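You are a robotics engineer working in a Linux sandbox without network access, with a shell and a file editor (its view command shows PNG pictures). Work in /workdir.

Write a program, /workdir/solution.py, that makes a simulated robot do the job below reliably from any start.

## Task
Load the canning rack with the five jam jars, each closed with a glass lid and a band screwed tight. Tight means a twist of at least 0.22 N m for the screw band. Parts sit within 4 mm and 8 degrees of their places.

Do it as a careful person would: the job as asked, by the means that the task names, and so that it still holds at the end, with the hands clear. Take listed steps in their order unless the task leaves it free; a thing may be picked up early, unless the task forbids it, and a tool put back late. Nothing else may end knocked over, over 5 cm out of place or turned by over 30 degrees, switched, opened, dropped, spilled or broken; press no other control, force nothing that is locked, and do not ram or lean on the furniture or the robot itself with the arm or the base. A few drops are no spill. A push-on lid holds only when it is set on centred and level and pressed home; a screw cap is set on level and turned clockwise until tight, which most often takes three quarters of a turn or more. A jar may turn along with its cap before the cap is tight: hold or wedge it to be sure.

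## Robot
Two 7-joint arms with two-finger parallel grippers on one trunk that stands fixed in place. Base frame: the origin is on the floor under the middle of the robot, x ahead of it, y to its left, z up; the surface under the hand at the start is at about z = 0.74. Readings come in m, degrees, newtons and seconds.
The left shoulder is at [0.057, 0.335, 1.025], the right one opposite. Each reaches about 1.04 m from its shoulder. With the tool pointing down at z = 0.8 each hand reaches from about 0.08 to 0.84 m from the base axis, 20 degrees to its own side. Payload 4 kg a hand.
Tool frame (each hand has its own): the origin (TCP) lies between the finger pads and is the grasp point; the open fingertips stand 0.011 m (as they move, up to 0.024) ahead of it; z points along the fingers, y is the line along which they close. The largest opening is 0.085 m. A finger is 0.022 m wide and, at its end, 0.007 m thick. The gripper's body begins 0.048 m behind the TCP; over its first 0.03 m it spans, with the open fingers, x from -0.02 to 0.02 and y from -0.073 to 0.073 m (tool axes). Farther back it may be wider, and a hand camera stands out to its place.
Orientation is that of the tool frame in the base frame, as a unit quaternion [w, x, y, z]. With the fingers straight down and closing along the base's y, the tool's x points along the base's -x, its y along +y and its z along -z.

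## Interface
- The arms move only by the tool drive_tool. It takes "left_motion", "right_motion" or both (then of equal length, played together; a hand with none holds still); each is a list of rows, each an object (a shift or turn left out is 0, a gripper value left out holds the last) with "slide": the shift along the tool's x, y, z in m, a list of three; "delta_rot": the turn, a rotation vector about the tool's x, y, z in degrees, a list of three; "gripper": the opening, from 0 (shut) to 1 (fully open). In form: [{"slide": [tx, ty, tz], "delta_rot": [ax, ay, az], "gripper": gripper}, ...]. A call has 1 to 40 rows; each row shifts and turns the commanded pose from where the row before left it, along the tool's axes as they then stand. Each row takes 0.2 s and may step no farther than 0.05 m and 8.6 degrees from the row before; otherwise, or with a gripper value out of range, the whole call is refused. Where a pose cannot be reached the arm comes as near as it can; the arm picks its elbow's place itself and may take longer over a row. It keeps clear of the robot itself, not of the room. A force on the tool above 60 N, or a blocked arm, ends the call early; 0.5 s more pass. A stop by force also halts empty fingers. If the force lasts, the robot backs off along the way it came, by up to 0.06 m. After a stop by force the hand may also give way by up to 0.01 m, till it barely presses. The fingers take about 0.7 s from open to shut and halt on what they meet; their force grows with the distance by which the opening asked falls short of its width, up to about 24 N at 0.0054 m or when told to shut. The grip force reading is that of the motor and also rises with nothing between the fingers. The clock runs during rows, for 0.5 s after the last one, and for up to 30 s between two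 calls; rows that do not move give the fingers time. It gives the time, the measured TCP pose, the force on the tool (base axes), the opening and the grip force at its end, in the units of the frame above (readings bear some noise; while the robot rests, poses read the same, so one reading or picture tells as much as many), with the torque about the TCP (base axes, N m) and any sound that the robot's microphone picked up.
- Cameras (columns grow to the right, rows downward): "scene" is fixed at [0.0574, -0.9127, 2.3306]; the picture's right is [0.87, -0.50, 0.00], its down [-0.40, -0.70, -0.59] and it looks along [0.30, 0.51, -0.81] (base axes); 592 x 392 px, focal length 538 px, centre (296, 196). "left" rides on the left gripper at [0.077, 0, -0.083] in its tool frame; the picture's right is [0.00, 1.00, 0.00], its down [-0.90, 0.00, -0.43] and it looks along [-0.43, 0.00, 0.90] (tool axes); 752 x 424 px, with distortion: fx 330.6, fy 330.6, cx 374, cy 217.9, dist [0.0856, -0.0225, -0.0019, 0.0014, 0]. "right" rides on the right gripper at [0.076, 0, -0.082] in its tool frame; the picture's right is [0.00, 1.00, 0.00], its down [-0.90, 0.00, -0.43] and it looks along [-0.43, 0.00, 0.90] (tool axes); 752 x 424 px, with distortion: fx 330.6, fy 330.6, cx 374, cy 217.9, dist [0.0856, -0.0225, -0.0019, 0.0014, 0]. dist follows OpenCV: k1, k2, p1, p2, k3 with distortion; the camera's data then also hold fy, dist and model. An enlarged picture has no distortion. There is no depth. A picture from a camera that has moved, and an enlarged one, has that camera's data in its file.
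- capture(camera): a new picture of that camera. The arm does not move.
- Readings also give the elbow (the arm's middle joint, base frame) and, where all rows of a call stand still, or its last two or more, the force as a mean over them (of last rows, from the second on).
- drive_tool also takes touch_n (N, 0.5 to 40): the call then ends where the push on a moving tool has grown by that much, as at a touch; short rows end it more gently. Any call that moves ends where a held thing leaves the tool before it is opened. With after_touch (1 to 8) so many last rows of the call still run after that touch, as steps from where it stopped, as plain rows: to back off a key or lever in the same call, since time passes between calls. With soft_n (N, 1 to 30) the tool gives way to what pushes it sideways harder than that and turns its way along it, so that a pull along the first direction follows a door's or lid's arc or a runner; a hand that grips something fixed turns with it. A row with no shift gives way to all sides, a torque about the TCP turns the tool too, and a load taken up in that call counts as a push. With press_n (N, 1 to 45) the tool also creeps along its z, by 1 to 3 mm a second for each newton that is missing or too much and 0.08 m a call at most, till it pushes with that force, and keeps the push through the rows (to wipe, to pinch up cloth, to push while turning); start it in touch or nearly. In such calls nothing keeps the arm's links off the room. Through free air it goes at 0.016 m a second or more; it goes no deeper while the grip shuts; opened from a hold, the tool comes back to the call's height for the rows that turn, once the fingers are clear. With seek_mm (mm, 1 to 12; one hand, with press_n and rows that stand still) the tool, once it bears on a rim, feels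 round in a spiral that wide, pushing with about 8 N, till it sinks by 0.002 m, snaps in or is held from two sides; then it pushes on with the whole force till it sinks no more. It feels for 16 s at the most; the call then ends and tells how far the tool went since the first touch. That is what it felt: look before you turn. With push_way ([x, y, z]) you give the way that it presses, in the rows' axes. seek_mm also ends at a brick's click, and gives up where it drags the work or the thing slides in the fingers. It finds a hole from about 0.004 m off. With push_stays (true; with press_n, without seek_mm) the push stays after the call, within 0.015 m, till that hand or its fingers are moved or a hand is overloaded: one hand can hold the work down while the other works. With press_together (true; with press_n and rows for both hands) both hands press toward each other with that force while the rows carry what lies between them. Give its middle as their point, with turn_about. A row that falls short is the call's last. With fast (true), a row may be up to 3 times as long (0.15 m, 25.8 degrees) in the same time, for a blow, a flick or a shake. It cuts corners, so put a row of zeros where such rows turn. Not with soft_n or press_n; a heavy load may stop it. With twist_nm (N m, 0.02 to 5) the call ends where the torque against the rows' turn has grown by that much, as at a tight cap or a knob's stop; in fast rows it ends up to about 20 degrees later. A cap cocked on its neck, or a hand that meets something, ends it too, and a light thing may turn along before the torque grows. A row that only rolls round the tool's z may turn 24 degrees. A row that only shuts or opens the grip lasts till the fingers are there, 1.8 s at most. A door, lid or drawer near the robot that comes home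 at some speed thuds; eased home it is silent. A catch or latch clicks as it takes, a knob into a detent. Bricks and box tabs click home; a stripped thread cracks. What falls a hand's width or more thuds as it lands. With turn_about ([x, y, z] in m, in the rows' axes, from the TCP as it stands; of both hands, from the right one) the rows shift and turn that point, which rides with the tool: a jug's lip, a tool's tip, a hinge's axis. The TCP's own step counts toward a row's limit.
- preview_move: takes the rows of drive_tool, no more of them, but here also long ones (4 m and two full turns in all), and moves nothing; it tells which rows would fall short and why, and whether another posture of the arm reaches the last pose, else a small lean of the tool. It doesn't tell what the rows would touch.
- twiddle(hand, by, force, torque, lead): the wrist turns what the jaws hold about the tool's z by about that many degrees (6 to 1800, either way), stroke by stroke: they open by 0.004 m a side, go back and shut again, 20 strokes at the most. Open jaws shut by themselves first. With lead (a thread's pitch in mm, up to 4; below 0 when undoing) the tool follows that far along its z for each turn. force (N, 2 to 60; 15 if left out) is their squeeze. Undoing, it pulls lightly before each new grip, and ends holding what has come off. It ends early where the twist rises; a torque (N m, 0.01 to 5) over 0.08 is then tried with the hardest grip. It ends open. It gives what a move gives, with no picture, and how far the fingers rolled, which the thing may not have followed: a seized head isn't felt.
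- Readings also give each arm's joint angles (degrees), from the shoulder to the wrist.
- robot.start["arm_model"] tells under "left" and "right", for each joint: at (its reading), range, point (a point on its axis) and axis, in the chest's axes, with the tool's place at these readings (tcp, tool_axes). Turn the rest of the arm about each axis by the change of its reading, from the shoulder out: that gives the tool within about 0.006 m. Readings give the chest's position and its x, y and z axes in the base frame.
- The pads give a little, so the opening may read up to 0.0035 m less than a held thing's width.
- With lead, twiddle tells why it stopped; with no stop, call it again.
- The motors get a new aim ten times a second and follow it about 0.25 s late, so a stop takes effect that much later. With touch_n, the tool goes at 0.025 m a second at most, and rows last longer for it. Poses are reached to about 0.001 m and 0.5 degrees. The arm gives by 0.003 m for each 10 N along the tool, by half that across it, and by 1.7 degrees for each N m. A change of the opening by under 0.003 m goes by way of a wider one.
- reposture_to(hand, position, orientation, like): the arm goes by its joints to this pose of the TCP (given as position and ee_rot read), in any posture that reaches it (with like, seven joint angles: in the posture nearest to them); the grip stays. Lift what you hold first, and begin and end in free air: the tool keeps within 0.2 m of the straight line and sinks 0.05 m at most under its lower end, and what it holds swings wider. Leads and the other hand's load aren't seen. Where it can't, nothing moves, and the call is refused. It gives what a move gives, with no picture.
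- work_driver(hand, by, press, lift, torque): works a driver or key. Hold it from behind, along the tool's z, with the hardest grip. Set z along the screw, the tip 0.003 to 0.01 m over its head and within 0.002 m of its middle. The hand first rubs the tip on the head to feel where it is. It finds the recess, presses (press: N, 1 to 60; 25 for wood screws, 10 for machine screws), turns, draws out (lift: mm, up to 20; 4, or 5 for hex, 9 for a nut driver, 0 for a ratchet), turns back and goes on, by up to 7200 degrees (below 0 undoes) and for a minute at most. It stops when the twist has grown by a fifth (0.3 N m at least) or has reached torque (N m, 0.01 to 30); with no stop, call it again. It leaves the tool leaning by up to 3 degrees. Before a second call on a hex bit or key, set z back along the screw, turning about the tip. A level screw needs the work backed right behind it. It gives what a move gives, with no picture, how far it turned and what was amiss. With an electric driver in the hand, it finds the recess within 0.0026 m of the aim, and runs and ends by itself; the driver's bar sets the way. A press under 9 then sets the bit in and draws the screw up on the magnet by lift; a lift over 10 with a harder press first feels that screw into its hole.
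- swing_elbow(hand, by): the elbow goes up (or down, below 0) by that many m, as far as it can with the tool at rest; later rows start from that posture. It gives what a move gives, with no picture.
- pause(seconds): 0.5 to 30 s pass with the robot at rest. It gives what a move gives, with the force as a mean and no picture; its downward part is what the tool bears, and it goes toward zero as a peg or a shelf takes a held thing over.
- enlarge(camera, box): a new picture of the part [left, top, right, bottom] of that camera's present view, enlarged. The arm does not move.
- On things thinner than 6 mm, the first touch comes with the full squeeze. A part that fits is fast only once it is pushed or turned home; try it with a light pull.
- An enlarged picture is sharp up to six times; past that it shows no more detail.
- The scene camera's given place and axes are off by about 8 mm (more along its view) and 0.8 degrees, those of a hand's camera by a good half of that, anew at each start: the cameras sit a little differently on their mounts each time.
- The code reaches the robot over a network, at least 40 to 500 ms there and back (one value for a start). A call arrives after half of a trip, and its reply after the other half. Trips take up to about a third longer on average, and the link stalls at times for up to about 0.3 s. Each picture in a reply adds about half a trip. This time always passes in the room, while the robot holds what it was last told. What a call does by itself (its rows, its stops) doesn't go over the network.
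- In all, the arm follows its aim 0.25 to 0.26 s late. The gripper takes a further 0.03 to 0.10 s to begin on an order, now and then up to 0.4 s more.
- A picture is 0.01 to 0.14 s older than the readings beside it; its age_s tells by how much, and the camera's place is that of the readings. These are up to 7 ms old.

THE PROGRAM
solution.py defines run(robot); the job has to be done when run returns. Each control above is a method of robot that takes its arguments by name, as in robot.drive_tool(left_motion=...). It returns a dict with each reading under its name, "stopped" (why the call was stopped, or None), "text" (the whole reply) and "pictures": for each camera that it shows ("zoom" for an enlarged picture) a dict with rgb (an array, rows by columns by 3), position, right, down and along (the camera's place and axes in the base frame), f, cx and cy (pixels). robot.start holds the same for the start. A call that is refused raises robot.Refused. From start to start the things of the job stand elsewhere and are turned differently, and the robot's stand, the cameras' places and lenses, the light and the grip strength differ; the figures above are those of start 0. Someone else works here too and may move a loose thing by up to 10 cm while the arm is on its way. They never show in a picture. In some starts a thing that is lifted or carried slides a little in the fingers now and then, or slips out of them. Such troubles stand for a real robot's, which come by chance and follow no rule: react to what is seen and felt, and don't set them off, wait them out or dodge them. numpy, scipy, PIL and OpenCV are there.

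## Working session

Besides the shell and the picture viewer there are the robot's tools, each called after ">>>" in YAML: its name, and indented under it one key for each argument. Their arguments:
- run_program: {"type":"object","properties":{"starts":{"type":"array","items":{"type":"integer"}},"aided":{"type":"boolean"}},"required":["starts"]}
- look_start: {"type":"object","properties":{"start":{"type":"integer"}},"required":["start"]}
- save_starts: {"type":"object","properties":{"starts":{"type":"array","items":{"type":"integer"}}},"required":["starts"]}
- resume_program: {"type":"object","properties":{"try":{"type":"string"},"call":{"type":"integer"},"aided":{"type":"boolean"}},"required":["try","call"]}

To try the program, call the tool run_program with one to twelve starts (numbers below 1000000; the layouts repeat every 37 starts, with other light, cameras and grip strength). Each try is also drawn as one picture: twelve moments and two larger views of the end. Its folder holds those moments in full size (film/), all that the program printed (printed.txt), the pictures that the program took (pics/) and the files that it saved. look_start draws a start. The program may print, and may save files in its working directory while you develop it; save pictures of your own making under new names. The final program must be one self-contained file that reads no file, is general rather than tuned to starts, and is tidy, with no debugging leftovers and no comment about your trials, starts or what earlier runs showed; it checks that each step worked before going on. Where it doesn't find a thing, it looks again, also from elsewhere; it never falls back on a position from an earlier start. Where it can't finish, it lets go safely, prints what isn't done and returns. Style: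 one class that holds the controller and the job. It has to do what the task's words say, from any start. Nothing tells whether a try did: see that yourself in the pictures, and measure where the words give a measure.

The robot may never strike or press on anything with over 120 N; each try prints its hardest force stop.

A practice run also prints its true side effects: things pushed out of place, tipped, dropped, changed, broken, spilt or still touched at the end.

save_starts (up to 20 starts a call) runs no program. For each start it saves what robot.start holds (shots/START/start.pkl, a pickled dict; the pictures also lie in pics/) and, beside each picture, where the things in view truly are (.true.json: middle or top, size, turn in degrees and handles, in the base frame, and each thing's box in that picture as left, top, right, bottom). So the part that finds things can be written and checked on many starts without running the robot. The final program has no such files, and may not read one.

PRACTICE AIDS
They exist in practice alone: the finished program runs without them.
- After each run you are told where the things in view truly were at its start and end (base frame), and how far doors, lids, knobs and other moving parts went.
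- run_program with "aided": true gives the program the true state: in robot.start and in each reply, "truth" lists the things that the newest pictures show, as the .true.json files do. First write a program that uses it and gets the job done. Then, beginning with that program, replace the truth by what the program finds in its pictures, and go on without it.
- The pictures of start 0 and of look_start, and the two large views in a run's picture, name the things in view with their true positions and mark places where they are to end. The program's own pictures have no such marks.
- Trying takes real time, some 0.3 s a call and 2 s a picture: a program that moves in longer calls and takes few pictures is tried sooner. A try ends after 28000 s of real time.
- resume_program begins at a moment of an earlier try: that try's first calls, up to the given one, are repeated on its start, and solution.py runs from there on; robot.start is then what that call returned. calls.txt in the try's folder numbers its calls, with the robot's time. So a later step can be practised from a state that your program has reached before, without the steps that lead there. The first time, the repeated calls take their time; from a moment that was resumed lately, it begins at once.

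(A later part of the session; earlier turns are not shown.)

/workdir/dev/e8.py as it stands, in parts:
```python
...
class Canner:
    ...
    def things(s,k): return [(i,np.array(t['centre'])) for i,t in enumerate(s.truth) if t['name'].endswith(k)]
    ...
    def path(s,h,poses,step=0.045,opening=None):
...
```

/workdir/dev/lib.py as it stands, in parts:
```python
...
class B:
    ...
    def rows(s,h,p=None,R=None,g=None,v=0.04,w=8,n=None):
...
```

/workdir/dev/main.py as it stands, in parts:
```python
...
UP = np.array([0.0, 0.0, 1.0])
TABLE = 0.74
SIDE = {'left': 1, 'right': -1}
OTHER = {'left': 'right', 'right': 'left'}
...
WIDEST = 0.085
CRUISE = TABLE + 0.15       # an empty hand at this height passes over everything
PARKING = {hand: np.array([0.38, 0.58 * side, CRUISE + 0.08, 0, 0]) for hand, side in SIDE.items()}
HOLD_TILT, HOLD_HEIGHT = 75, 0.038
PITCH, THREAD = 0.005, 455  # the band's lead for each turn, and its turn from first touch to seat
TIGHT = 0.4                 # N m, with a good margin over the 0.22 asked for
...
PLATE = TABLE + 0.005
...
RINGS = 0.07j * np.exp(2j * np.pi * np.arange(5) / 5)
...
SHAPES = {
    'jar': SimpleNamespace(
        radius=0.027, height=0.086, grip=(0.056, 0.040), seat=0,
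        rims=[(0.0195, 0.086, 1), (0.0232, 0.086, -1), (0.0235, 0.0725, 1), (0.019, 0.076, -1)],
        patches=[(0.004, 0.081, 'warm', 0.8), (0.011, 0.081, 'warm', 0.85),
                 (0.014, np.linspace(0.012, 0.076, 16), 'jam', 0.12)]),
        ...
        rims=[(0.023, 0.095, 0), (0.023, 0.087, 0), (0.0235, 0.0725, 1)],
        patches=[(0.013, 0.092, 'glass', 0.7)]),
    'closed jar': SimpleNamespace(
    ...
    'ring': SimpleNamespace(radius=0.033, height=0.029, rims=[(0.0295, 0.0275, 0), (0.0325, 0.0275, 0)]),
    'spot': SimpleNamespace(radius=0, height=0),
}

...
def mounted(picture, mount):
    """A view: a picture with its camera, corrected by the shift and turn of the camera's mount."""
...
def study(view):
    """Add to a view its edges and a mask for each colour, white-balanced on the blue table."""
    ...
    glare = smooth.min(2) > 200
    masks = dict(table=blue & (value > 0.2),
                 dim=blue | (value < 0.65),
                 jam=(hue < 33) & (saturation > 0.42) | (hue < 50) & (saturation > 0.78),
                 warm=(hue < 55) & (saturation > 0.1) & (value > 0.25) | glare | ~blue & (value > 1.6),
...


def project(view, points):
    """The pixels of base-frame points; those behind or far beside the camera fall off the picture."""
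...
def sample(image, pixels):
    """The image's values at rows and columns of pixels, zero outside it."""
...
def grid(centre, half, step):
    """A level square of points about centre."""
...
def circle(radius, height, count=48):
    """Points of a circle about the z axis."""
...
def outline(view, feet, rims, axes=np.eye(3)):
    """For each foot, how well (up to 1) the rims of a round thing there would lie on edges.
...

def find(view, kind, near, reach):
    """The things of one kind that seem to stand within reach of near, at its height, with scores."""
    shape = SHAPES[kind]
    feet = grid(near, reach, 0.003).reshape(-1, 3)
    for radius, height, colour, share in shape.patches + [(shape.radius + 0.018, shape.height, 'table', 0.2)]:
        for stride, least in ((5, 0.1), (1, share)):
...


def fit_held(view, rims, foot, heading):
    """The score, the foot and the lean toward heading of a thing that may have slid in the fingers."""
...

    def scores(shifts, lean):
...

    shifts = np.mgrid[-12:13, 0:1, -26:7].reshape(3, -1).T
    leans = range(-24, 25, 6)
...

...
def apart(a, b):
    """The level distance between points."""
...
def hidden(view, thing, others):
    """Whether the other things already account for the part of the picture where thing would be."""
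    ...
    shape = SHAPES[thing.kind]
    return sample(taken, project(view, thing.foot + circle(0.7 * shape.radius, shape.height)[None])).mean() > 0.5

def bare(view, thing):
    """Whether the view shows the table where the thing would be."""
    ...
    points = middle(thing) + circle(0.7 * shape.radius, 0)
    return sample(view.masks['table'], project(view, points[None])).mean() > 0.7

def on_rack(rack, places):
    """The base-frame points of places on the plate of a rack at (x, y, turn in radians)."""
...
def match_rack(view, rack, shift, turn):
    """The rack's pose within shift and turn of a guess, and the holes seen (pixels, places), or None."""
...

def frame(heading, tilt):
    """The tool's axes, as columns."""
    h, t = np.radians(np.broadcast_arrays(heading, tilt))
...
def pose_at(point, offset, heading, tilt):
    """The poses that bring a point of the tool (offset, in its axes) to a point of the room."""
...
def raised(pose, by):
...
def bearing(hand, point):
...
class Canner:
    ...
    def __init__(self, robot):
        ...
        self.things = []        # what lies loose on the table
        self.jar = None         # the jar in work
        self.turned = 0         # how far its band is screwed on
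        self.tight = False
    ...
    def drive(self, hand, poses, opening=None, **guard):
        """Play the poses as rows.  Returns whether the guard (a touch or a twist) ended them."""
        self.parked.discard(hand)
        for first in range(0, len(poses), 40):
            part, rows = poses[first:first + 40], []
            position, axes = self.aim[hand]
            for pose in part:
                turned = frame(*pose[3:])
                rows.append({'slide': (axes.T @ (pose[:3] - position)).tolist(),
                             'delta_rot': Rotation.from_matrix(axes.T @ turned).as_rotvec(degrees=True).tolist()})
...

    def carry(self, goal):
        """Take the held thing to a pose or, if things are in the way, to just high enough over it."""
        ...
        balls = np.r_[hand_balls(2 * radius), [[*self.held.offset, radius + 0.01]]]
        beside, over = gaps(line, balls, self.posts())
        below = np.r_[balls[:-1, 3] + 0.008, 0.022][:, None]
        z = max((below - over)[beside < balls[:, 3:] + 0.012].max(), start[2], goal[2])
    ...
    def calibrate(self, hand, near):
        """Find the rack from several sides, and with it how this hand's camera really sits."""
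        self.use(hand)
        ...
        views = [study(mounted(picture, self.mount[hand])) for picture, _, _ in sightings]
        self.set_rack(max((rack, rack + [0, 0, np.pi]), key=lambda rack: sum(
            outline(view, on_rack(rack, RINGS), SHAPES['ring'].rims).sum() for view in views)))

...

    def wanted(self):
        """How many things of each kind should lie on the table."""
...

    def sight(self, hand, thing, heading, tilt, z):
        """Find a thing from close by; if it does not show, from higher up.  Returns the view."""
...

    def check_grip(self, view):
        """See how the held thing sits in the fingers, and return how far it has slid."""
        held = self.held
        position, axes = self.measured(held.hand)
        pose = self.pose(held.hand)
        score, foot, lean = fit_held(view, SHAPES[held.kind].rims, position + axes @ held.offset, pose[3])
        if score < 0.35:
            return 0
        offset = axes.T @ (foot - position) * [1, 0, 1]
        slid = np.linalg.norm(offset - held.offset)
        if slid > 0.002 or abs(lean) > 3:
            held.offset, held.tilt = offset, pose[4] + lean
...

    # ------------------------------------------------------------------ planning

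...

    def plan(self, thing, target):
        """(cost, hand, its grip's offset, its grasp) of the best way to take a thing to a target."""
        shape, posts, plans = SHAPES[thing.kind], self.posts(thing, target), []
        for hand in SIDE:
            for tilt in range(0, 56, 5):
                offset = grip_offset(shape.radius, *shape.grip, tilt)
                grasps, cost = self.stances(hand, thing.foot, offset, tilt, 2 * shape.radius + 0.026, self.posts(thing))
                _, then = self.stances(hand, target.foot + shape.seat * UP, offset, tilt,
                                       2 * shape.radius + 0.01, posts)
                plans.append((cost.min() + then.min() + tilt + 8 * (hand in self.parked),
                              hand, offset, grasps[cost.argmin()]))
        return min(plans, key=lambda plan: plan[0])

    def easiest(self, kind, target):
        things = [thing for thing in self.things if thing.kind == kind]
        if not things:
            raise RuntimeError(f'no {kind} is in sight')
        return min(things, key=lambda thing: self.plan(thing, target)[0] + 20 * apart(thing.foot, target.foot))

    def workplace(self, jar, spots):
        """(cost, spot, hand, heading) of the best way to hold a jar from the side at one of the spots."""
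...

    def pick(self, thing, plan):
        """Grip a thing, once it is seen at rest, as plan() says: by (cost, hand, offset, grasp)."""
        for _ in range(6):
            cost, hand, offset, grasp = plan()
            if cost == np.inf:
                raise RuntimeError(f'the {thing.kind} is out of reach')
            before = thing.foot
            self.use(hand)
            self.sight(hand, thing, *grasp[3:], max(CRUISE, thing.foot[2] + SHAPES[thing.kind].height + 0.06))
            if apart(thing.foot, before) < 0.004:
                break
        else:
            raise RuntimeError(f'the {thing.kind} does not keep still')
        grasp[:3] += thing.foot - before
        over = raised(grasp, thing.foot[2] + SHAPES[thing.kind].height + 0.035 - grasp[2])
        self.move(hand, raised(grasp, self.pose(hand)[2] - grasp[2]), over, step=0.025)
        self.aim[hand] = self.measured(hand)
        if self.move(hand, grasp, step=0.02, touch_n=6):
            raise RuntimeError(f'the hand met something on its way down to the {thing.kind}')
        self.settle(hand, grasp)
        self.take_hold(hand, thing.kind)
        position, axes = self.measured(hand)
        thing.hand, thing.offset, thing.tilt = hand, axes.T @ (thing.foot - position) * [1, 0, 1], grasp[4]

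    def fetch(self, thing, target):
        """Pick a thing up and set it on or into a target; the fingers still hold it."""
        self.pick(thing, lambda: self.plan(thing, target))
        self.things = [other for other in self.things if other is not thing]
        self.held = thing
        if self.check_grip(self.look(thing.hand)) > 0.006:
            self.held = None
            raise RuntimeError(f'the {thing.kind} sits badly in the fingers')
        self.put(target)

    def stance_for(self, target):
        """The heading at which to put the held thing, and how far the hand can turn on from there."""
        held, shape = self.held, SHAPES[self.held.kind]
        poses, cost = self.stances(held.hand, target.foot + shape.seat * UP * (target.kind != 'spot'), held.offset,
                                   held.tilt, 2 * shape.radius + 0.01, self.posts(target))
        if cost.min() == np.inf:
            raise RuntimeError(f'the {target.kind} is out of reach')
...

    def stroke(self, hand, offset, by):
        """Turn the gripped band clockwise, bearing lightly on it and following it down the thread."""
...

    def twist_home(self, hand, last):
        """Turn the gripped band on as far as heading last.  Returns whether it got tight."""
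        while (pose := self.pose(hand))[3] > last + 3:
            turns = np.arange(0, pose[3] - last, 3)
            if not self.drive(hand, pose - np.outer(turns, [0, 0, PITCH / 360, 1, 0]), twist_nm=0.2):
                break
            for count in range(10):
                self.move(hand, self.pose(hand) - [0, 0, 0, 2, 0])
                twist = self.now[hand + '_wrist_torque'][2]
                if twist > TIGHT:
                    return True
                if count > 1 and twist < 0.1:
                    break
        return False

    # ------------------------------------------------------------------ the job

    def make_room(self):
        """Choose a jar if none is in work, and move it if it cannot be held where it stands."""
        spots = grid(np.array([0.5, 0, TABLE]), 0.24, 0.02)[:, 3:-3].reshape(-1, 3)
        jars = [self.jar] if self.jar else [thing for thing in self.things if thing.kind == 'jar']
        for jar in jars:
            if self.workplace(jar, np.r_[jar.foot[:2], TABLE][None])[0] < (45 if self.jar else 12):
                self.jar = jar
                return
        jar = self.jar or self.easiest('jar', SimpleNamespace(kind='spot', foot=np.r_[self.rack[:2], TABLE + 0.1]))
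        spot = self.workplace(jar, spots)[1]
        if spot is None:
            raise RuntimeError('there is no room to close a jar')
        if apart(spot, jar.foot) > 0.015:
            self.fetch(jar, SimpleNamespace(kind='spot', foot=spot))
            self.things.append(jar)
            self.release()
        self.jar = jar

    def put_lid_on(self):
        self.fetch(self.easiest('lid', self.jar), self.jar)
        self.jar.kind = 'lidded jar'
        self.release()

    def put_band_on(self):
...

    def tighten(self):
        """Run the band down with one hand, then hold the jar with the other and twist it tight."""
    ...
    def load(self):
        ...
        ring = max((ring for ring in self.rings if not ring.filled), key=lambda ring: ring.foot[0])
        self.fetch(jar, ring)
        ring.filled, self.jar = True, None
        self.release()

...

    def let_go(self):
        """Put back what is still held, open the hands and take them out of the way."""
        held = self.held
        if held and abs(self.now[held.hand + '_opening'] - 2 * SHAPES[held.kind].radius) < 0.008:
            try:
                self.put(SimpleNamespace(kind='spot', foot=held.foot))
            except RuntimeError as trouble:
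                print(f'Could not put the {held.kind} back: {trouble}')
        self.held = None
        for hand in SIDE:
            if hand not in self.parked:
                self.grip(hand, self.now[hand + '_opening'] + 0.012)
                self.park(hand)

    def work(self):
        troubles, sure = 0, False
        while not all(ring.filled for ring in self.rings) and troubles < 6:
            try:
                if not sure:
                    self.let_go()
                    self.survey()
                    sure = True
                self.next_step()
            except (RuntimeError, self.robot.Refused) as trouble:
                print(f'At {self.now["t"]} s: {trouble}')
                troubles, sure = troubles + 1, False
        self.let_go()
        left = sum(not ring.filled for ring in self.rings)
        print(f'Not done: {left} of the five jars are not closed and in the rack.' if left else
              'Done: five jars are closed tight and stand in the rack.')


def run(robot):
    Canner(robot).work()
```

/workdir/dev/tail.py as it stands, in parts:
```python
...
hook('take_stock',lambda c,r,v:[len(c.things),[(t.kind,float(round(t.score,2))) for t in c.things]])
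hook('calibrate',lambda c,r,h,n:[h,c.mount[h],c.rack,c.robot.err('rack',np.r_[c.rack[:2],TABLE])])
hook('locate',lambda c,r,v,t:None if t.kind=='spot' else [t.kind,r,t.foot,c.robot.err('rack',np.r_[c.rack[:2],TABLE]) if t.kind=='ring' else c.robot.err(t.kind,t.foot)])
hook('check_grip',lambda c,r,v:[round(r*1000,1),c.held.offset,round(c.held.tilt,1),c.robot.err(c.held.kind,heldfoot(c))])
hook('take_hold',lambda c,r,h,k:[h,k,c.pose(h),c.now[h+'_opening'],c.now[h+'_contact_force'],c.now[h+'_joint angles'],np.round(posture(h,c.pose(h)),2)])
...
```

```bash
cd /workdir && cat > tmp/d8.py <<'E'
import sys,glob; sys.path.insert(0,'dev')
from rl import *
D={'lidded jar':[],'jar':[],'closed jar':[]}
for d in sorted(glob.glob('runs/015*')):
    for i,l in enumerate(log(d[5:])):
        k={'put_band_on/fetch/put/sight':'lidded jar','put_lid_on/fetch/put/sight':'jar','load/fetch/pick/sight':'closed jar','tighten/pick/sight':'closed jar'}.get(l['tag'])
        if k:
            c=canner(l); f=true(l,k,c.jar.foot)
            if f is not None and apart(f,c.jar.foot)<0.05: D[k].append((study(mounted(l['pic'],l['mount'])),f,frame(c.pose(l['cam'])[3],0)))
def test(k,rims):
    E=[]
    for v,f,R in D[k]:
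        g=grid(f,0.004,0.00025).reshape(-1,3); S=outline(v,g,rims); e=(g[S.argmax()]-f)@R*1000; E.append([e[0],e[1],S.max()])
    E=np.array(E); print(len(E),rims,E.mean(0).round(2),E.std(0).round(2),abs(E).max(0).round(1)[:2],E[:,2].min().round(2))
test('jar',SHAPES['jar'].rims)
for rims in (SHAPES['lidded jar'].rims,[(0.023,0.095,0),(0.023,0.086,0),(0.0235,0.0725,1)],[(0.023,0.095,0),(0.0232,0.0865,0),(0.0268,0.063,0)],[(0.023,0.095,0),(0.0232,0.0865,0),(0.0268,0.063,1)],[(0.0232,0.0865,0)],[(0.0234,0.0865,0)],[(0.0232,0.0865,0),(0.0235,0.0725,1)],[(0.0232,0.0865,0),(0.0268,0.063,1)],[(0.0228,0.095,0),(0.0234,0.0865,0)]): test('lidded jar',rims)
E=[]
for v,f,R in D['closed jar']:
    g=np.concatenate([grid(f+z*UP,0.003,0.00025).reshape(-1,3) for z in np.arange(-0.005,0.0051,0.0005)]); S=outline(v,g,SHAPES['closed jar'].rims); E.append([*((g[S.argmax()]-f)@R*1000),S.max()])
E=np.array(E); print(len(E),E.mean(0),E.std(0),E.min(0),E.max(0))
E
python3 tmp/d8.py
```

```text
21 [(0.0195, 0.086, 1), (0.0232, 0.086, -1), (0.0235, 0.0725, 1), (0.019, 0.076, -1)] [0.11 0.24 0.79] [0.41 0.65 0.05] [0.9 1.5] 0.72
24 [(0.023, 0.095, 0), (0.023, 0.087, 0), (0.0235, 0.0725, 1)] [0.42 0.01 0.67] [0.86 0.71 0.02] [2.3 2. ] 0.64
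24 [(0.023, 0.095, 0), (0.023, 0.086, 0), (0.0235, 0.0725, 1)] [ 0.35 -0.02  0.66] [0.9  0.67 0.02] [2.2 2.1] 0.62
24 [(0.023, 0.095, 0), (0.0232, 0.0865, 0), (0.0268, 0.063, 0)] [0.33 0.04 0.63] [0.84 0.64 0.02] [2.3 1.8] 0.59
24 [(0.023, 0.095, 0), (0.0232, 0.0865, 0), (0.0268, 0.063, 1)] [ 0.41 -0.01  0.68] [0.87 0.72 0.02] [2.3 2. ] 0.65
24 [(0.0232, 0.0865, 0)] [0.06 0.24 0.66] [0.87 0.69 0.02] [2.3 1.9] 0.63
24 [(0.0234, 0.0865, 0)] [0.25 0.02 0.68] [0.82 0.73 0.02] [2.1 1.5] 0.65
24 [(0.0232, 0.0865, 0), (0.0235, 0.0725, 1)] [0.08 0.28 0.67] [0.81 0.69 0.03] [2.1 1.9] 0.63
24 [(0.0232, 0.0865, 0), (0.0268, 0.063, 1)] [0.09 0.23 0.67] [0.85 0.7  0.03] [2.3 1.9] 0.63
24 [(0.0228, 0.095, 0), (0.0234, 0.0865, 0)] [ 0.39 -0.1   0.69] [0.86 0.7  0.02] [2. 2.] 0.66
40 [ 0.696   0.0751 -1.1625  0.8381] [0.7054 0.5504 1.2267 0.0318] [-0.9164 -0.808  -3.5     0.7845] [1.9503 1.1341 1.     0.9051]
```

```bash
cd /workdir && sed -n '129,134p;178,182p' runs/011_start12/printed.txt | cut -c1-200; sed -n '175,178p' runs/011_start1/printed.txt | cut -c1-200; grep -h SLIDE runs/01[0-3]*/printed.txt | cut -c1-150 | grep -v "screw band" | head -20; sed -n '42,47p' runs/015_start12/calls.txt | cut -c1-200; grep -n "twiddle\|def tight" -A3 dev/a1.py | head -30
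```

```text
      twist 0.19      rel -12.0 z 0.831 0 jar [-1.3  0.6] 40.0 0 rack [0.732, 0.113] -174.0
   ! 257 ['stops so far: 1'] [13.0, 58.5, -18.3, 58.5, 13.1, 41.8, 10.4]
  turn 257 465.4 l [0.7535 0.0307 0.8344] [-38.  24.] [-2.7, -2.8, 30.9] [0.25, 0.25, 0.2] 0.088 0.0
      twist 0.2      rel -12.0 z 0.831 0 jar [-1.3  1.6] 38.0 0 rack [0.732, 0.113] -174.0
   ! 258 ['stops so far: 1', 'stopped in row 6 (left hand): the held thing left the tool; the commanded pose is now the measured one'] [12.2, 56.7, -19.3, 55.8, 12.1, 47.8, 11.9]
      rel -12.0 z 0.831 0 jar [-1.3  0.6] 37.0 0 rack [0.732, 0.113] -174.0
   ! 285 ['stops so far: 3'] [-4.3, 70.8, -43.1, 37.3, 12.0, 59.2, 56.8]
  turn 285 521.9 l [0.8116 0.0916 0.8676] [-67.  35.] [-2.3, 1.3, 14.5] [-0.13, 0.25, -0.05] 0.0363 3.3
      twist -0.04      rel -167.0 z 0.831 0 jar [ 2.5 -0.4] 47.0 0 rack [0.732, 0.113] -174.0
   ! 286 ['stops so far: 3', 'stopped in row 4 (left hand): the held thing left the tool; the commanded pose is now the measured one'] [-4.2, 69.6, -42.8, 37.2, 11.7, 59.9, 56.4]
      rel -167.0 z 0.831 0 jar [ 2.5 -0.4] 47.0 0 rack [0.732, 0.113] -174.0
      twist 0.33      rel -61.0 z 0.831 0 jar [1.7 1.9] -107.0 0 rack [0.437, -0.062] 105.0
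  turn 309 464.5 r [ 0.4353 -0.1315  0.8642] [-66.  -1.] [-7.9, -1.7, 44.5] [-0.23, 0.51, 0.33] 0.0389 11.5
      twist 0.33      rel -62.0 z 0.831 0 jar [1.7 1.9] -109.0 0 rack [0.437, -0.062] 105.0
   ! 310 ['stopped in row 4 (right hand): the held thing left the tool; the commanded pose is now the measured one'] [46.3, 29.3, 27.0, 106.4, -17.4, 48.6, -77.3]
  SLIDE call 38 69.4 drive glass jar lid [-0.1713  0.3471  0.0245] [-0.1901  0.3482  0.1393] 0 [0.412, -0.251, 0.748] [ 0.7208 -0.0224  0.9187] 0.0537
  SLIDE call 42 74.8 drive apricot jam jar [-0.1901  0.3482  0.1393] [-0.0041 -0.0002  0.0186] 0 [0.502, -0.087, 0.824] [ 0.5025 -0.0877  0.843 ] 0.05
  SLIDE call 67 116.2 drive apricot jam jar [-0.     -0.0005  0.0177] [ 0.0528 -0.334   0.0182] 0 [0.728, 0.22, 0.9] [0.4591 0.0149 0.9173] 0.0545 Non
  SLIDE call 68 116.2 look apricot jam jar [ 0.0528 -0.334   0.0182] [0.0839 0.1246 0.1291] 0 [0.434, -0.133, 0.788] [0.4591 0.0149 0.9173] 0.0545 Non
  SLIDE call 69 118.5 drive apricot jam jar [0.0839 0.1246 0.1291] [0.1356 0.2502 0.1648] 0 [0.434, -0.133, 0.788] [0.5085 0.1417 0.9527] 0.0545 None
  SLIDE call 70 120.0 drive apricot jam jar [0.1356 0.2502 0.1648] [0.1379 0.2466 0.165 ] 0 [0.434, -0.133, 0.788] [0.5065 0.1404 0.9524] 0.0545 None
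  SLIDE call 73 124.6 drive apricot jam jar [0.1368 0.2474 0.1649] [0.1367 0.2469 0.1262] 0 [0.434, -0.133, 0.788] [0.5075 0.1397 0.9136] 0.0545 None
  SLIDE call 103 161.6 drive apricot jam jar [-0.0004  0.0001  0.0167] [-0.1845 -0.2596  0.018 ] 0 [0.53, 0.218, 0.9] [ 0.3584 -0.0504  0.9168] 0.0541
  SLIDE call 104 161.6 look apricot jam jar [-0.1845 -0.2596  0.018 ] [ 0.1048 -0.0384  0.1291] 0 [0.434, -0.133, 0.788] [ 0.3584 -0.0504  0.9168] 0.0
  SLIDE call 105 163.4 drive apricot jam jar [ 0.1048 -0.0384  0.1291] [ 0.1769 -0.078   0.1651] 0 [0.434, -0.133, 0.788] [0.2943 0.0015 0.9524] 0.054
  SLIDE call 106 164.2 drive apricot jam jar [ 0.1769 -0.078   0.1651] [ 0.1776 -0.0755  0.1659] 0 [0.434, -0.133, 0.788] [0.2963 0.0031 0.9532] 0.054
  SLIDE call 107 164.9 drive apricot jam jar [ 0.1776 -0.0755  0.1659] [ 0.1772 -0.0783  0.1653] 0 [0.434, -0.133, 0.788] [0.2943 0.002  0.9526] 0.054
  SLIDE call 108 165.7 drive apricot jam jar [ 0.1772 -0.0783  0.1653] [ 0.1784 -0.0767  0.1666] 0 [0.434, -0.133, 0.788] [0.2949 0.0033 0.9539] 0.054
  SLIDE call 109 168.1 drive apricot jam jar [ 0.1784 -0.0767  0.1666] [ 0.1799 -0.0772  0.1253] 0 [0.434, -0.133, 0.788] [0.2941 0.0045 0.9126] 0.054
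  SLIDE call 136 201.5 drive apricot jam jar [0.0007 0.0005 0.017 ] [ 0.0501 -0.1874  0.0178] 0 [0.321, 0.168, 0.902] [ 0.3723 -0.0192  0.9186] 0.054 
  SLIDE call 137 201.5 look apricot jam jar [ 0.0501 -0.1874  0.0178] [-0.004   0.1302  0.1298] 0 [0.434, -0.133, 0.788] [ 0.3723 -0.0192  0.9186] 0.0
  SLIDE call 138 203.7 drive apricot jam jar [-0.004   0.1302  0.1298] [-0.0382  0.2616  0.1652] 0 [0.434, -0.133, 0.788] [0.3359 0.1118 0.9542] 0.054
  SLIDE call 139 204.5 drive apricot jam jar [-0.0382  0.2616  0.1652] [-0.0396  0.2611  0.1634] 0 [0.434, -0.133, 0.788] [0.3372 0.1116 0.953 ] 0.054
  SLIDE call 140 205.2 drive apricot jam jar [-0.0396  0.2611  0.1634] [-0.0379  0.2604  0.1652] 0 [0.434, -0.133, 0.788] [0.3362 0.1106 0.9542] 0.054
  SLIDE call 142 208.4 drive apricot jam jar [-0.0394  0.2612  0.1649] [-0.0399  0.2604  0.1257] 0 [0.434, -0.133, 0.788] [0.3373 0.1115 0.9147] 0.054
42 90.4 s capture
43 93.5 s drive_tool
44 96.0 s drive_tool
45 96.3 s capture
46 98.6 s drive_tool
47 99.8 s drive_tool
```

```bash
cd /workdir && cp dev/main.py dev/main_v1.py && python3 - <<'E'
s=open('dev/main.py').read()
def sub(a,b):
    global s
    assert s.count(a)==1,(s.count(a),a)
    s=s.replace(a,b)
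def cut(a,b,new):
    global s
    i=s.index(a); j=s.index(b,i); s=s[:i]+new+s[j:]
sub("masks = dict(table=blue & (value > 0.2),\n","masks = dict(table=blue & (value > 0.2),\n                 bare=blue & (value > 0.55),\n")
sub("return sample(view.masks['table'], project(view, points[None])).mean() > 0.7","return sample(view.masks['bare'], project(view, points[None])).mean() > 0.7")
sub("shifts = np.mgrid[-12:13, 0:1, -26:7]","shifts = np.mgrid[-14:15, 0:1, -40:17]")
sub("    'spot': SimpleNamespace(radius=0, height=0),\n","")
sub("PARKING = {","SPOTS = np.array([(x, y, TABLE) for x in np.arange(0.32, 0.77, 0.02) for y in np.arange(-0.5, 0.51, 0.02)])\nPARKING = {")
sub("below = np.r_[balls[:-1, 3] + 0.008, 0.022][:, None]","below = np.r_[balls[:-1, 3] + 0.008, 0.03][:, None]")
sub('''def frame(heading, tilt):
    """The tool's axes, as columns."""''','''def frame(heading, tilt):
    """The tool's axes, as columns."""''')

cut("    def wanted(self):","    def sight(self",'''    def loose(self, kind):
        """The things of a kind on the table; lidded and closed jars count as jars."""
        return [thing for thing in self.things if thing.kind.endswith(kind)]

    def wanted(self, kind):
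        """How many jars, lids or bands should be on the table."""
        used = {'jar': [], 'band': ['closed jar'], 'lid': ['closed jar', 'lidded jar']}[kind]
        return sum(not ring.filled for ring in self.rings) - sum(thing.kind in used for thing in self.things)

    def missing(self):
        return [kind for kind in ('jar', 'lid', 'band') if len(self.loose(kind)) < self.wanted(kind)]

    def survey(self):
        """Find the rack and the loose things, looking from more places while any are missing."""
        if self.rack is not None:
            self.inspect_rack()
        pictures = []
        for round_ in range(3):
            pictures += self.overview(round_)
            if self.rack is None:
                self.find_rack([study(mounted(picture, np.zeros(6))) for _, picture in pictures])
            if self.rack is not None:
                self.views = [study(mounted(picture, self.mount[hand])) for hand, picture in pictures]
                self.take_stock(self.views)
                if not self.missing():
                    break
        if self.rack is None:
            raise RuntimeError('the rack is not in sight')

    def find_rack(self, views):
        racks = [rack for view in views for rack in find(view, 'rack', np.r_[view.origin[:2], TABLE], 0.45)
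                 if not any(bare(other, rack) for other in views)]
        if racks:
            near = max(racks, key=lambda rack: rack.score).foot
            poses = [self.calibrate(hand, near) for hand in sorted(SIDE, key=lambda hand: hand in self.parked)]
            self.set_rack(poses[-1])

    def inspect_rack(self):
        """See from above where the rack is and in which of its rings a closed jar stands."""
        hand = 'left' if self.rack[1] > 0 else 'right'
        self.use(hand)
        seen = np.zeros(len(self.rings), bool)
        for side in (0, 70, -70):
            top = np.r_[self.rack[:2], PLATE + 0.05]
            self.travel(hand, view_pose(hand, top, bearing(hand, top) + side, 20, 18, TABLE + 0.23), WIDEST)
            view = self.look(hand)
            located = self.locate(view, self.rings[0])
            seen |= [any(jar.score > 0.5 and apart(jar.foot, ring.foot) < 0.005
                         for jar in find(view, 'closed jar', ring.foot, 0.003, 0)) for ring in self.rings]
            if seen.all() or located and list(seen) == [ring.filled for ring in self.rings]:
                break
        for ring, filled in zip(self.rings, seen):
            ring.filled = filled

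    def take_stock(self, views):
        """List the loose things that some view shows and no view denies."""
        seen = [(thing, view) for view in views for kind in ('jar', 'lid', 'band', 'lidded jar', 'closed jar')
                for thing in find(view, kind, np.r_[view.origin[:2], TABLE], 0.45)]
        for thing, view in seen:
            if self.jar and thing.kind == self.jar.kind and apart(thing.foot, self.jar.foot) < 0.015:
                thing.score += 0.1
        self.things = []
        for thing, view in sorted(seen, key=lambda pair: -pair[0].score):
            if (thing.score > 0.5 and not hidden(view, thing, self.things + self.fixtures())
                    and not any(bare(other, thing) for other in views)):
                self.things.append(thing)
        self.things = [thing for kind in ('jar', 'lid', 'band') for thing in self.loose(kind)[:self.wanted(kind)]]
        self.jar = next(iter(self.loose('closed jar') + self.loose('lidded jar')), None)

    def locate(self, view, thing):
        """Update where a thing is from a view of it.  Returns whether it shows."""
        if thing.kind == 'ring':
            match = match_rack(view, self.rack, 0.006, 3) or match_rack(view, self.rack, 0.12, 45)
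            if not match or len(match[1]) < 25 and apart(match[0], self.rack) > 0.006:
                return False
            self.set_rack(match[0])
            return True
        others = [other for other in self.things + self.fixtures() if other is not thing]
        heights = np.arange(0, 0.009, 0.002) if thing.kind == 'closed jar' else [0]
        seen = [twin for z in heights for twin in find(view, thing.kind, np.r_[thing.foot[:2], TABLE + z], 0.13)
                if twin.score > 0.45 and (apart(twin.foot, thing.foot) < 0.01 or not hidden(view, twin, others))]
        if seen:
            thing.foot = max(seen, key=lambda twin: twin.score - 2 * apart(twin.foot, thing.foot)).foot
        return bool(seen)

''')
sub("def find(view, kind, near, reach):","def find(view, kind, near, reach, surround=0.2):")
sub('''    """The things of one kind that seem to stand within reach of near, at its height, with scores."""''','''    """The things of one kind that seem to stand within reach of near, at its height, with scores.

    The table has to show round at least the share surround of each.
    """''')
sub("shape.height, 'table', 0.2)]","shape.height, 'table', surround)]")
sub('''        self.set_rack(max((rack, rack + [0, 0, np.pi]), key=lambda rack: sum(
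            outline(view, on_rack(rack, RINGS), SHAPES['ring'].rims).sum() for view in views)))''','''        return max((rack, rack + [0, 0, np.pi]), key=lambda rack: sum(
            outline(view, on_rack(rack, RINGS), SHAPES['ring'].rims).sum() for view in views))''')
sub('"""Find the rack from several sides, and with it how this hand\'s camera really sits."""','"""See the rack from several sides, to learn how this hand\'s camera sits.  Returns the rack\'s pose."""')
sub("        self.jar = None         # the jar in work\n","        self.views = []         # of the table, from the last survey\n        self.jar = None         # the jar in work\n")

cut("    def check_grip(self","    # ------------------------------------------------------------------ planning",'''    def check_grip(self, view):
        """See how the held thing sits in the fingers, and note it if it has slid."""
        held = self.held
        position, axes = self.measured(held.hand)
        heading, tilt = self.pose(held.hand)[3:]
        score, foot, lean = fit_held(view, SHAPES[held.kind].rims, position + axes @ held.offset, heading)
        offset = axes.T @ (foot - position) * [1, 0, 1]
        if score > 0.4 and (np.linalg.norm(offset - held.offset) > 0.002 or abs(lean) > 3):
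            held.offset, held.tilt, held.slid = offset, tilt + lean, True

''')
cut("    def plan(self, thing, target):","    def workplace(self",'''    def plan(self, thing, target):
        """(cost, hand, its grip's offset, its grasp) of the best way to take a thing to a target."""
        shape, plans = SHAPES[thing.kind], []
        for hand in SIDE:
            for tilt in range(0, 56, 5):
                offset = grip_offset(shape.radius, *shape.grip, tilt)
                grasps, cost = self.stances(hand, thing.foot, offset, tilt, 2 * shape.radius + 0.026, self.posts(thing))
                _, then = self.stances(hand, target.foot + shape.seat * UP, offset, tilt,
                                       2 * shape.radius + 0.01, self.posts(thing, target))
                plans.append((cost.min() + then.min() + tilt + 8 * (hand in self.parked),
                              hand, offset, grasps[cost.argmin()]))
        return min(plans, key=lambda plan: plan[0])

    def easiest(self, kind, target):
        if not self.loose(kind):
            raise RuntimeError(f'no {kind} is in sight')
        return min(self.loose(kind), key=lambda thing: self.plan(thing, target)[0] + 20 * apart(thing.foot, target.foot))

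''')
cut("    def pick(self, thing, plan):","    def stroke(self",'''    def pick(self, thing, plan):
        """Grip a thing as plan() says, by (cost, hand, offset, grasp), once it is seen to keep its place."""
        for _ in range(8):
            cost, hand, offset, grasp = plan()
            if cost == np.inf:
                raise RuntimeError(f'the {thing.kind} is out of reach')
            before, top = thing.foot, thing.foot[2] + SHAPES[thing.kind].height
            self.use(hand)
            self.sight(hand, thing, *grasp[3:], max(CRUISE, top + 0.06))
            if apart(thing.foot, before) < 0.006:
                before, grasp = thing.foot, pose_at(thing.foot, offset, *grasp[3:])
                self.move(hand, *(raised(grasp, z - grasp[2]) for z in (self.pose(hand)[2], top + 0.035)), step=0.025)
                self.aim[hand] = self.measured(hand)
                if self.locate(self.look(hand), thing) and apart(thing.foot, before) < 0.003:
                    return self.grasp(hand, thing, pose_at(thing.foot, offset, *grasp[3:]))
        raise RuntimeError(f'the {thing.kind} does not keep its place')

    def grasp(self, hand, thing, pose):
        """Go down to a pose and shut the fingers on a thing."""
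        if self.move(hand, pose, step=0.02, touch_n=5):
            raise RuntimeError(f'the hand met something on its way down to the {thing.kind}')
        self.settle(hand, pose)
        self.take_hold(hand, thing.kind)
        position, axes = self.measured(hand)
        thing.hand, thing.offset = hand, axes.T @ (thing.foot - position) * [1, 0, 1]
        thing.tilt, thing.slid = pose[4], False

    def take(self, thing, target):
        """Grip a thing so that it can be carried to a target."""
        self.pick(thing, lambda: self.plan(thing, target))
        self.things = [other for other in self.things if other is not thing]
        self.held = thing

    def placings(self, foot, *but):
        """The poses all round that bring the held thing's foot to a point, and each one's cost."""
        held = self.held
        poses, cost = self.stances(held.hand, foot, held.offset, held.tilt,
                                   2 * SHAPES[held.kind].radius + 0.01, self.posts(*but))
        ways = within_reach(held.hand, raised(np.linspace(self.pose(held.hand), poses, 20), 0.04))
        return poses, cost + 30 * ~comfortable(held.hand, ways, slack=6).all(0)

    def lower(self, home, start, beyond):
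        """Feel down from start over home to beyond it.  Returns how far over home the held thing lands."""
        hand = self.held.hand
        self.move(hand, raised(home, start), step=0.015)
        self.settle(hand, raised(home, start))
        self.move(hand, raised(home, -beyond), step=0.005, touch_n=3 if self.held.kind == 'lid' else 6)
        height = self.measured(hand)[0][2] - home[2]
        self.move(hand, raised(home, height))
        return height

    def aim_at(self, target):
        """Look at the target and the held thing.  Returns the pose that joins them, and the free arc."""
        held = self.held
        seat = SHAPES[held.kind].seat * UP
        for _ in range(8):
            before = target.foot
            poses, cost = self.placings(target.foot + seat, target)
            if cost.min() == np.inf:
                raise RuntimeError(f'the {target.kind} is out of reach')
            first = last = poses[cost.argmin(), 3]
            if held.kind == 'band':
                first, last = longest_arc(poses[:, 3], cost < cost.min() + 25)
            z = poses[0, 2] - seat[2] + SHAPES[target.kind].height + 0.03
            self.check_grip(self.sight(held.hand, target, first, held.tilt, z))
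            if apart(target.foot, before) < 0.004:
                return pose_at(target.foot + seat, held.offset, first, held.tilt), first - last
        raise RuntimeError(f'the {target.kind} does not keep its place')

    def put(self, target):
        """Set the held thing on or into a target, and feel that it goes in.  Returns the free arc."""
        held, hand = self.held, self.held.hand
        rim = SHAPES[target.kind].height - SHAPES[held.kind].seat
        for nudge in (0 * UP, 0 * UP, *circle(0.002, 0, 5)):
            home, arc = self.aim_at(target)
            if abs(self.now[hand + '_opening'] - 2 * SHAPES[held.kind].radius) > 0.003:
                raise RuntimeError(f'the {held.kind} sits badly in the fingers')
            home[:3] += nudge
            self.carry(raised(home, rim + 0.006), target)
            height = self.lower(home, rim + 0.006, 0.01)
            if -0.005 < height < min(0.6 * rim, 0.007):
                return arc
            self.move(hand, raised(home, max(rim, height) + 0.006))
            if held.slid:
                break
        raise RuntimeError(f'the {held.kind} does not go down at the {target.kind}')

    def set_down(self, near):
        """Stand the held thing on the table, as near to a point as there is room."""
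        held, posts = self.held, self.posts()[1:]
        spots = SPOTS[(apart(SPOTS[:, None], posts) - posts[:, 2]).min(1) > 0.045]
        for spot in spots[np.argsort(apart(spots, near))]:
            poses, cost = self.placings(spot)
            if cost.min() < 50:
                break
        else:
            raise RuntimeError(f'there is no room to set the {held.kind} down')
        self.carry(poses[cost.argmin()])
        self.check_grip(self.look(held.hand))
        home = pose_at(spot, held.offset, poses[cost.argmin(), 3], held.tilt)
        height = self.lower(home, np.clip(self.pose(held.hand)[2] - home[2], 0.005, 0.04), 0.02)
        held.foot = spot
        self.things.append(held)
        self.release()
        if height > 0.008:
            raise RuntimeError(f'the {held.kind} touched down too soon')

    def release(self):
        held, self.held = self.held, None
        self.grip(held.hand, 2 * SHAPES[held.kind].radius + 0.01)
        self.rise(held.hand)

''')
sub("    def carry(self, goal):","    def carry(self, goal, *but):")
sub("beside, over = gaps(line, balls, self.posts())","beside, over = gaps(line, balls, self.posts(*but))")
cut("    def twist_home(self","    def tighten(self",'''    def twist_home(self, hand, last):
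        """Turn the gripped band on as far as heading last.  Returns whether it got tight."""
        while (pose := self.pose(hand))[3] > last + 3:
            turns = np.arange(0, pose[3] - last, 2.5)
            if not self.drive(hand, pose - np.outer(turns, [0, 0, PITCH / 360, 1, 0]), twist_nm=0.2):
                break
            for count in range(14):
                twist = self.now[hand + '_wrist_torque'][2]
                if twist > TIGHT:
                    return True
                if count > 2 and twist < 0.1:
                    break
                self.move(hand, self.pose(hand) - [0, 0, 0, 1.5, 0])
        return False

    # ------------------------------------------------------------------ the job

    def make_room(self):
        """Choose a jar if none is in work, and move it if it cannot be held where it stands."""
        for jar in [self.jar] if self.jar else self.loose('jar'):
            if self.workplace(jar, np.r_[jar.foot[:2], TABLE][None])[0] < (45 if self.jar else 12):
                self.jar = jar
                return
        jar = self.jar or self.easiest('jar', SimpleNamespace(foot=np.r_[self.rack[:2], TABLE + 0.1]))
        spot = self.workplace(jar, SPOTS[abs(SPOTS[:, 1]) < 0.25])[1]
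        if spot is None:
            raise RuntimeError('there is no room to close a jar')
        if apart(spot, jar.foot) > 0.015:
            self.take(jar, SimpleNamespace(foot=spot))
            self.set_down(spot)
        self.jar = jar

    def put_lid_on(self):
        self.take(self.easiest('lid', self.jar), self.jar)
        self.put(self.jar)
        self.jar.kind, self.turned, self.tight = 'lidded jar', 0, False
        self.release()

    def put_band_on(self):
        band = self.easiest('band', self.jar)
        self.take(band, self.jar)
        arc = self.put(self.jar)
        self.jar.kind, self.turned, self.tight, self.held = 'closed jar', 0, False, None
        self.stroke(band.hand, band.offset, arc)
        self.grip(band.hand, 0.07)
        self.rise(band.hand)

''')
sub('''        self.fetch(jar, ring)
        ring.filled, self.jar = True, None
''','''        self.take(jar, ring)
        self.put(ring)
        ring.filled, self.jar, self.tight = True, None, False
''')
cut("    def let_go(self):","def run(robot):",'''    def let_go(self):
        """Set down what is still held, open the hands and take them out of the way."""
        if self.held and self.now[self.held.hand + '_opening'] > 0.01:
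            self.set_down(self.pose(self.held.hand))
        self.held = None
        for hand in SIDE:
            if hand not in self.parked:
                self.grip(hand, self.now[hand + '_opening'] + 0.012)
                self.park(hand)

    def work(self):
        troubles, sure = 0, False
        while troubles < 6:
            try:
                if not sure or not self.wanted('jar'):
                    self.let_go()
                    self.survey()
                    sure = True
                    if not self.wanted('jar'):
                        break
                left = self.wanted('jar')
                self.next_step()
                troubles *= left == self.wanted('jar')
            except (RuntimeError, self.robot.Refused) as trouble:
                print(f'At {self.now["t"]} s: {trouble}')
                troubles, sure = troubles + 1, False
        for _ in range(2):
            with suppress(RuntimeError, self.robot.Refused):
                self.let_go()
            self.held = None
        left = self.wanted('jar')
        print(f'Not done: {left} of the five jars are not closed and in the rack.' if left else
              'Done: five jars are closed tight and stand in the rack.')


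''')
open('dev/main.py','w').write(s)
E
cat > tmp/d9.py <<'E'
import sys,glob,time; sys.path.insert(0,'dev')
from rl import *
for d in sorted(glob.glob('runs/01[45]*')):
    L=log(d[5:]); i=0
    while i<len(L)-4:
        if all(l['tag'].endswith('overview') for l in L[i:i+4]) and (i==0 or not L[i-1]['tag'].endswith('overview')):
            j=next((k for k in range(i+4,len(L)) if 'sight' in L[k]['tag']),None)
            if j is None: break
            c=canner(L[j]); V=[study(mounted(l['pic'],c.mount[l['cam']])) for l in L[i:i+4]]; t=time.time(); w=c.wanted; c.jar=None; c.wanted=lambda k:99; c.take_stock(V); c.wanted=w
            print(d,i,round(time.time()-t,1),c.missing(),' '.join(f"{t.kind[:4]}{t.score:.2f}"+('' if any((f:=true(l,t.kind,t.foot)) is not None and apart(f,t.foot)<0.005 for l in L[i:i+4]) else '!!') for t in c.things))
        i+=1
    for i,l in enumerate(L):
        if l['tag'].endswith('put/sight'):
            c=canner(l); h=c.held; o=h.offset.copy(); t0=h.tilt; c.check_grip(study(mounted(l['pic'],l['mount']))); p,R=c.measured(h.hand); f=p+R@h.offset; e=(f-true(l,h.kind,f))*1000
            if np.linalg.norm(e)>2.5 or abs(h.tilt-t0)>1 or np.linalg.norm(o-h.offset)>0.003: print('   held',i,h.kind,((h.offset-o)*1000).round(1),round(h.tilt-t0,1),'err',e.round(1))
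E
python3 tmp/d9.py
```

```text
runs/014_start5 0 3.0 [] jar0.81 jar0.80 jar0.79 jar0.77 jar0.76 lidd0.66!! lid0.76 lid0.76 lid0.75 lid0.71 lid0.70 band0.93 band0.90 band0.88 band0.85 band0.84
runs/015_start0 0 3.9 [] jar0.82 jar0.79 jar0.78 jar0.78 jar0.71 lid0.80 lid0.79 lid0.77 lid0.76 lid0.74 band0.91 band0.88 band0.87 band0.86 band0.84
runs/015_start0 18 3.2 [] jar0.83 jar0.79 jar0.78 jar0.78 jar0.70 lidd0.67!! lid0.80 lid0.79 lid0.77 lid0.75 lid0.73 band0.91 band0.87 band0.87 band0.87 band0.83
   held 40 band [ 0.3 -0.  -4.1] 0.0 err [-0.1  0.   0.4]
runs/015_start12 0 3.0 [] jar0.79 jar0.79 jar0.76 jar0.76 jar0.73 lid0.84 lid0.81 lid0.78 lid0.77 lid0.74 band0.94 band0.92 band0.88 band0.88 band0.87
   held 16 jar [ 1.7 -0.  32.1] 0.0 err [-0.4 -0.2 -0.1]
runs/015_start30 0 2.6 [] jar0.82 jar0.80 jar0.78 jar0.76 jar0.76 lidd0.66!! lid0.79 lid0.72 lid0.72 lid0.70 lid0.69 band0.94 band0.91 band0.91 band0.86 band0.83
runs/015_start7 0 3.4 [] jar0.83 jar0.82 jar0.82 jar0.79 jar0.79 lid0.83 lid0.79 lid0.79 lid0.74 lid0.70 band0.91 band0.90 band0.90 band0.89 band0.86
runs/015_start7 14 3.0 ['lid', 'band'] jar0.83 jar0.82 jar0.79 jar0.78 jar0.62 lid0.85 lid0.83 lid0.79 lid0.77 band0.93 band0.92 band0.91 band0.90
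runs/015_start7 72 2.8 [] jar0.82 lidd0.67 lid0.74 band0.90 band0.89
runs/015_start7 98 2.4 [] jar0.82 lid0.75 band0.90
   held 68 band [ -1.   0. -12.] 5.5 err [1.1 1.  0.6]
   held 69 band [0. 0. 0.] 0.0 err [-2.9 -0.6 -6.3]
   held 70 band [-6.4  0.  -7.1] 17.0 err [2.9 0.3 1.4]
   held 71 band [-7.8  0.  -6.2] 18.7 err [1.3 4.2 1.1]
```

```bash
cd /workdir && cat > tmp/d10.py <<'E'
import sys,glob,time; sys.path.insert(0,'dev')
from rl import *
T=[]
for d,i in (('014_start5',0),('015_start0',18),('015_start30',0)):
    L=log(d); j=next((k for k in range(i+4,len(L)) if 'sight' in L[k]['tag']),None); c=canner(L[j]); V=[study(mounted(l['pic'],c.mount[l['cam']])) for l in L[i:i+4]]
    c.jar=None; c.wanted=lambda k:99; c.take_stock(V); t=c.loose('lidded jar')[0]; print(t)
    for v in V:
        if find(v,'lidded jar',t.foot,0.004):
            im=v.rgb.copy(); cv2.polylines(im,[project(v,t.foot+circle(0.023,0.095)).astype(np.int32)],True,(255,0,0)); T.append(cv2.resize(im,None,fx=0.7,fy=0.7)); break
cv2.imwrite('tmp/a.png',np.hstack(T)[...,::-1])
E
python3 tmp/d10.py
```

```text
namespace(kind='lidded jar', foot=array([ 0.7313, -0.392 ,  0.74  ]), axis=array([0., 0., 1.]), score=np.float64(0.6596343241579933))
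namespace(kind='lidded jar', foot=array([ 0.7351, -0.4195,  0.74  ]), axis=array([0., 0., 1.]), score=np.float64(0.6701584709809659))
namespace(kind='lidded jar', foot=array([ 0.4756, -0.3167,  0.74  ]), axis=array([0., 0., 1.]), score=np.float64(0.6637937930887078))
```

View /workdir/tmp/a.png

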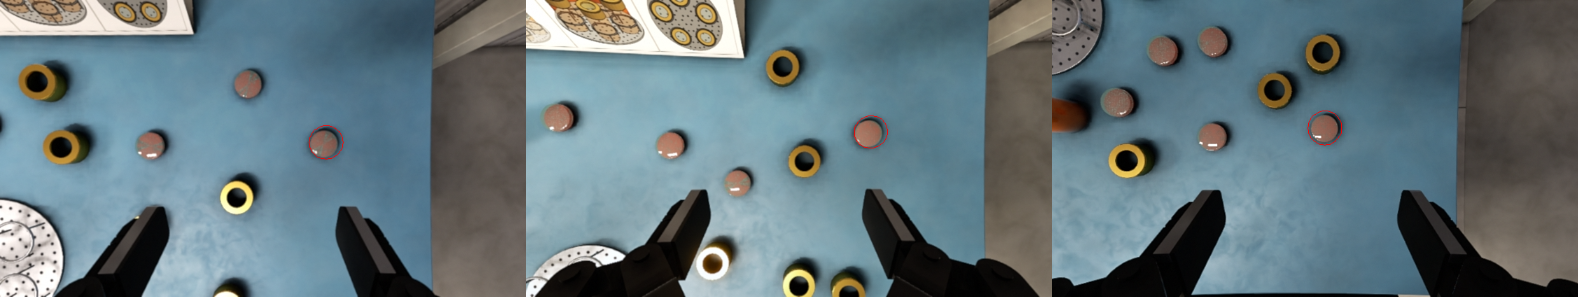

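```bash
cd /workdir && cat > dev/ed.py <<'E'
class Ed:
    def __init__(e,p='/workdir/dev/main.py'): e.p=p; e.s=open(p).read()
    def sub(e,a,b):
        assert e.s.count(a)==1,(e.s.count(a),a); e.s=e.s.replace(a,b)
    def cut(e,a,b,new):
        i=e.s.index(a); j=e.s.index(b,i); e.s=e.s[:i]+new+e.s[j:]
    def save(e): open(e.p,'w').write(e.s)
E
python3 - <<'E'
import sys; sys.path.insert(0,'dev')
from ed import Ed
e=Ed()
e.sub("patches=[(0.013, 0.092, 'glass', 0.7)]),","patches=[(0.01, 0.088, 'glass', 0.7), (0.021, 0.088, 'glass', 0.7)]),")
e.sub("thing.foot + circle(0.7 * shape.radius, shape.height)[None]","thing.foot + circle(0.5 * shape.radius, shape.height)[None]")
e.sub('''        """Play the poses as rows.  Returns whether the guard (a touch or a twist) ended them."""''','''        """Play the poses as rows.  Returns whether the guard (a touch or a twist) ended them.

        A sixth number in a pose rolls the tool about its fingers.
        """''')
e.sub("                turned = frame(*pose[3:])\n","                turned = frame(*pose[3:5]) @ Rotation.from_euler('z', sum(pose[5:]), degrees=True).as_matrix()\n")
e.sub("    def stroke(self, hand, offset, by):",'''    def turn_over(self):
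        """Pass a thing that is held upside down to the other hand, which takes it from its other end."""
        held, shape = self.held, SHAPES[self.held.kind]
        giver, taker = held.hand, OTHER[held.hand]
        meeting, offset = np.array([0.5, 0, TABLE + 0.3]), grip_offset(shape.radius, *shape.grip, 0)
        offered, withdrawn = (pose_at(meeting, held.offset + back * UP, -90 * SIDE[giver], 90 + held.tilt / 2)
                              for back in (0, 0.1))
        near, far = (pose_at(meeting, offset + (back - shape.height) * UP, -90 * SIDE[taker], 90 + held.tilt / 2)
                     for back in (0, 0.09))
        way = np.r_[np.linspace([*far, 0], [*far, 90 * SIDE[taker]], 13),
                    np.linspace([*far, 90 * SIDE[taker]], [*near, 90 * SIDE[taker]], 8)]
        self.rise(giver, PARKING[giver][2])
        self.reposture(giver, offered)
        self.reposture(taker, far)
        try:
            if self.drive(taker, way, WIDEST, touch_n=5):
                raise RuntimeError(f'the hands met while passing the {held.kind}')
            self.take_hold(taker, held.kind)
            held.hand, held.offset, held.tilt = taker, offset, 0
            self.grip(giver, WIDEST)
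        finally:
            self.move(giver, withdrawn, step=0.02)
            for hand in (giver, taker):
                self.reposture(hand, PARKING[hand])

    def stroke(self, hand, offset, by):''')
e.save()
t=Ed('/workdir/dev/tail.py')
t.sub("[h,c.mount[h],c.rack,c.robot.err('rack',np.r_[c.rack[:2],TABLE])]","[h,c.mount[h],r,c.robot.err('rack',np.r_[r[:2],TABLE])]")
t.sub("[round(r*1000,1),c.held.offset","[4*c.held.slid,c.held.offset")
t.sub("JARS=5\n","hook('inspect_rack',lambda c,r:[[bool(r.filled) for r in c.rings]])\nhook('reposture',lambda c,r,h,p:[h,p,c.now[h+'_joint angles']])\nJARS=5\n")
t.save()
E
cat > dev/x1.py <<'E'

def work(c):
    c.let_go(); c.survey(); made=[]
    def spot(x,y): return np.array([x,y,TABLE])
    def tip(kind,near,t1,t2,z):
        th=min(c.loose(kind),key=lambda t:apart(t.foot,near)); sh=SHAPES[kind]; h='left' if near[1]>0 else 'right'
        def plan():
            off=grip_offset(sh.radius,*sh.grip,t1); g,co=c.stances(h,th.foot,off,t1,2*sh.radius+0.026,c.posts(th)); return co.min(),h,off,g[co.argmin()]
        c.pick(th,plan); c.things=[o for o in c.things if o is not th]; c.held=th; c.rise(h,0.95)
        mid=th.offset+frame(0,t1).T@UP*sh.height/2; hd=bearing(h,near)
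        c.move(h,pose_at(near+0.2*UP,mid,hd,t2)); c.move(h,pose_at(near+z*UP,mid,hd,t2),step=0.02,touch_n=6); c.release(); made.append(near); c.things.append(SimpleNamespace(kind='ring',foot=near+0.03*UP,axis=UP))
    for kind,near in(('lid',spot(0.36,-0.36)),('band',spot(0.52,-0.42))):
        th=min(c.loose(kind),key=lambda t:apart(t.foot,spot(0.4,-0.1))); c.take(th,th); c.turn_over(); c.set_down(spot(0.36,-0.1) if kind=='lid' else spot(0.48,-0.1)); made.append(th.foot); th.kind='ring'
    tip('jar',spot(0.34,0.25),45,-40,0.036)
    tip('band',spot(0.38,-0.4),55,-35,0.029)
    c.overview(0); c.overview(1)
    for p in made:
        h='left' if p[1]>0 else 'right'; c.use(h)
        for side,tilt,z in((0,0,0.92),(80,0,0.9),(-80,0,0.9)):
            c.travel(h,view_pose(h,p,bearing(h,p)+side,tilt,10 if side==0 else 30,z),WIDEST); c.capture(h)
        print([(t['name'],t['centre'],t['tilt']) for t in c.robot.truth if t['tilt']>5])
Canner.work=work
E
cat dev/main.py dev/tail.py dev/x1.py > solution.py && python3 -c "import solution"
```

```text
(no output)
```

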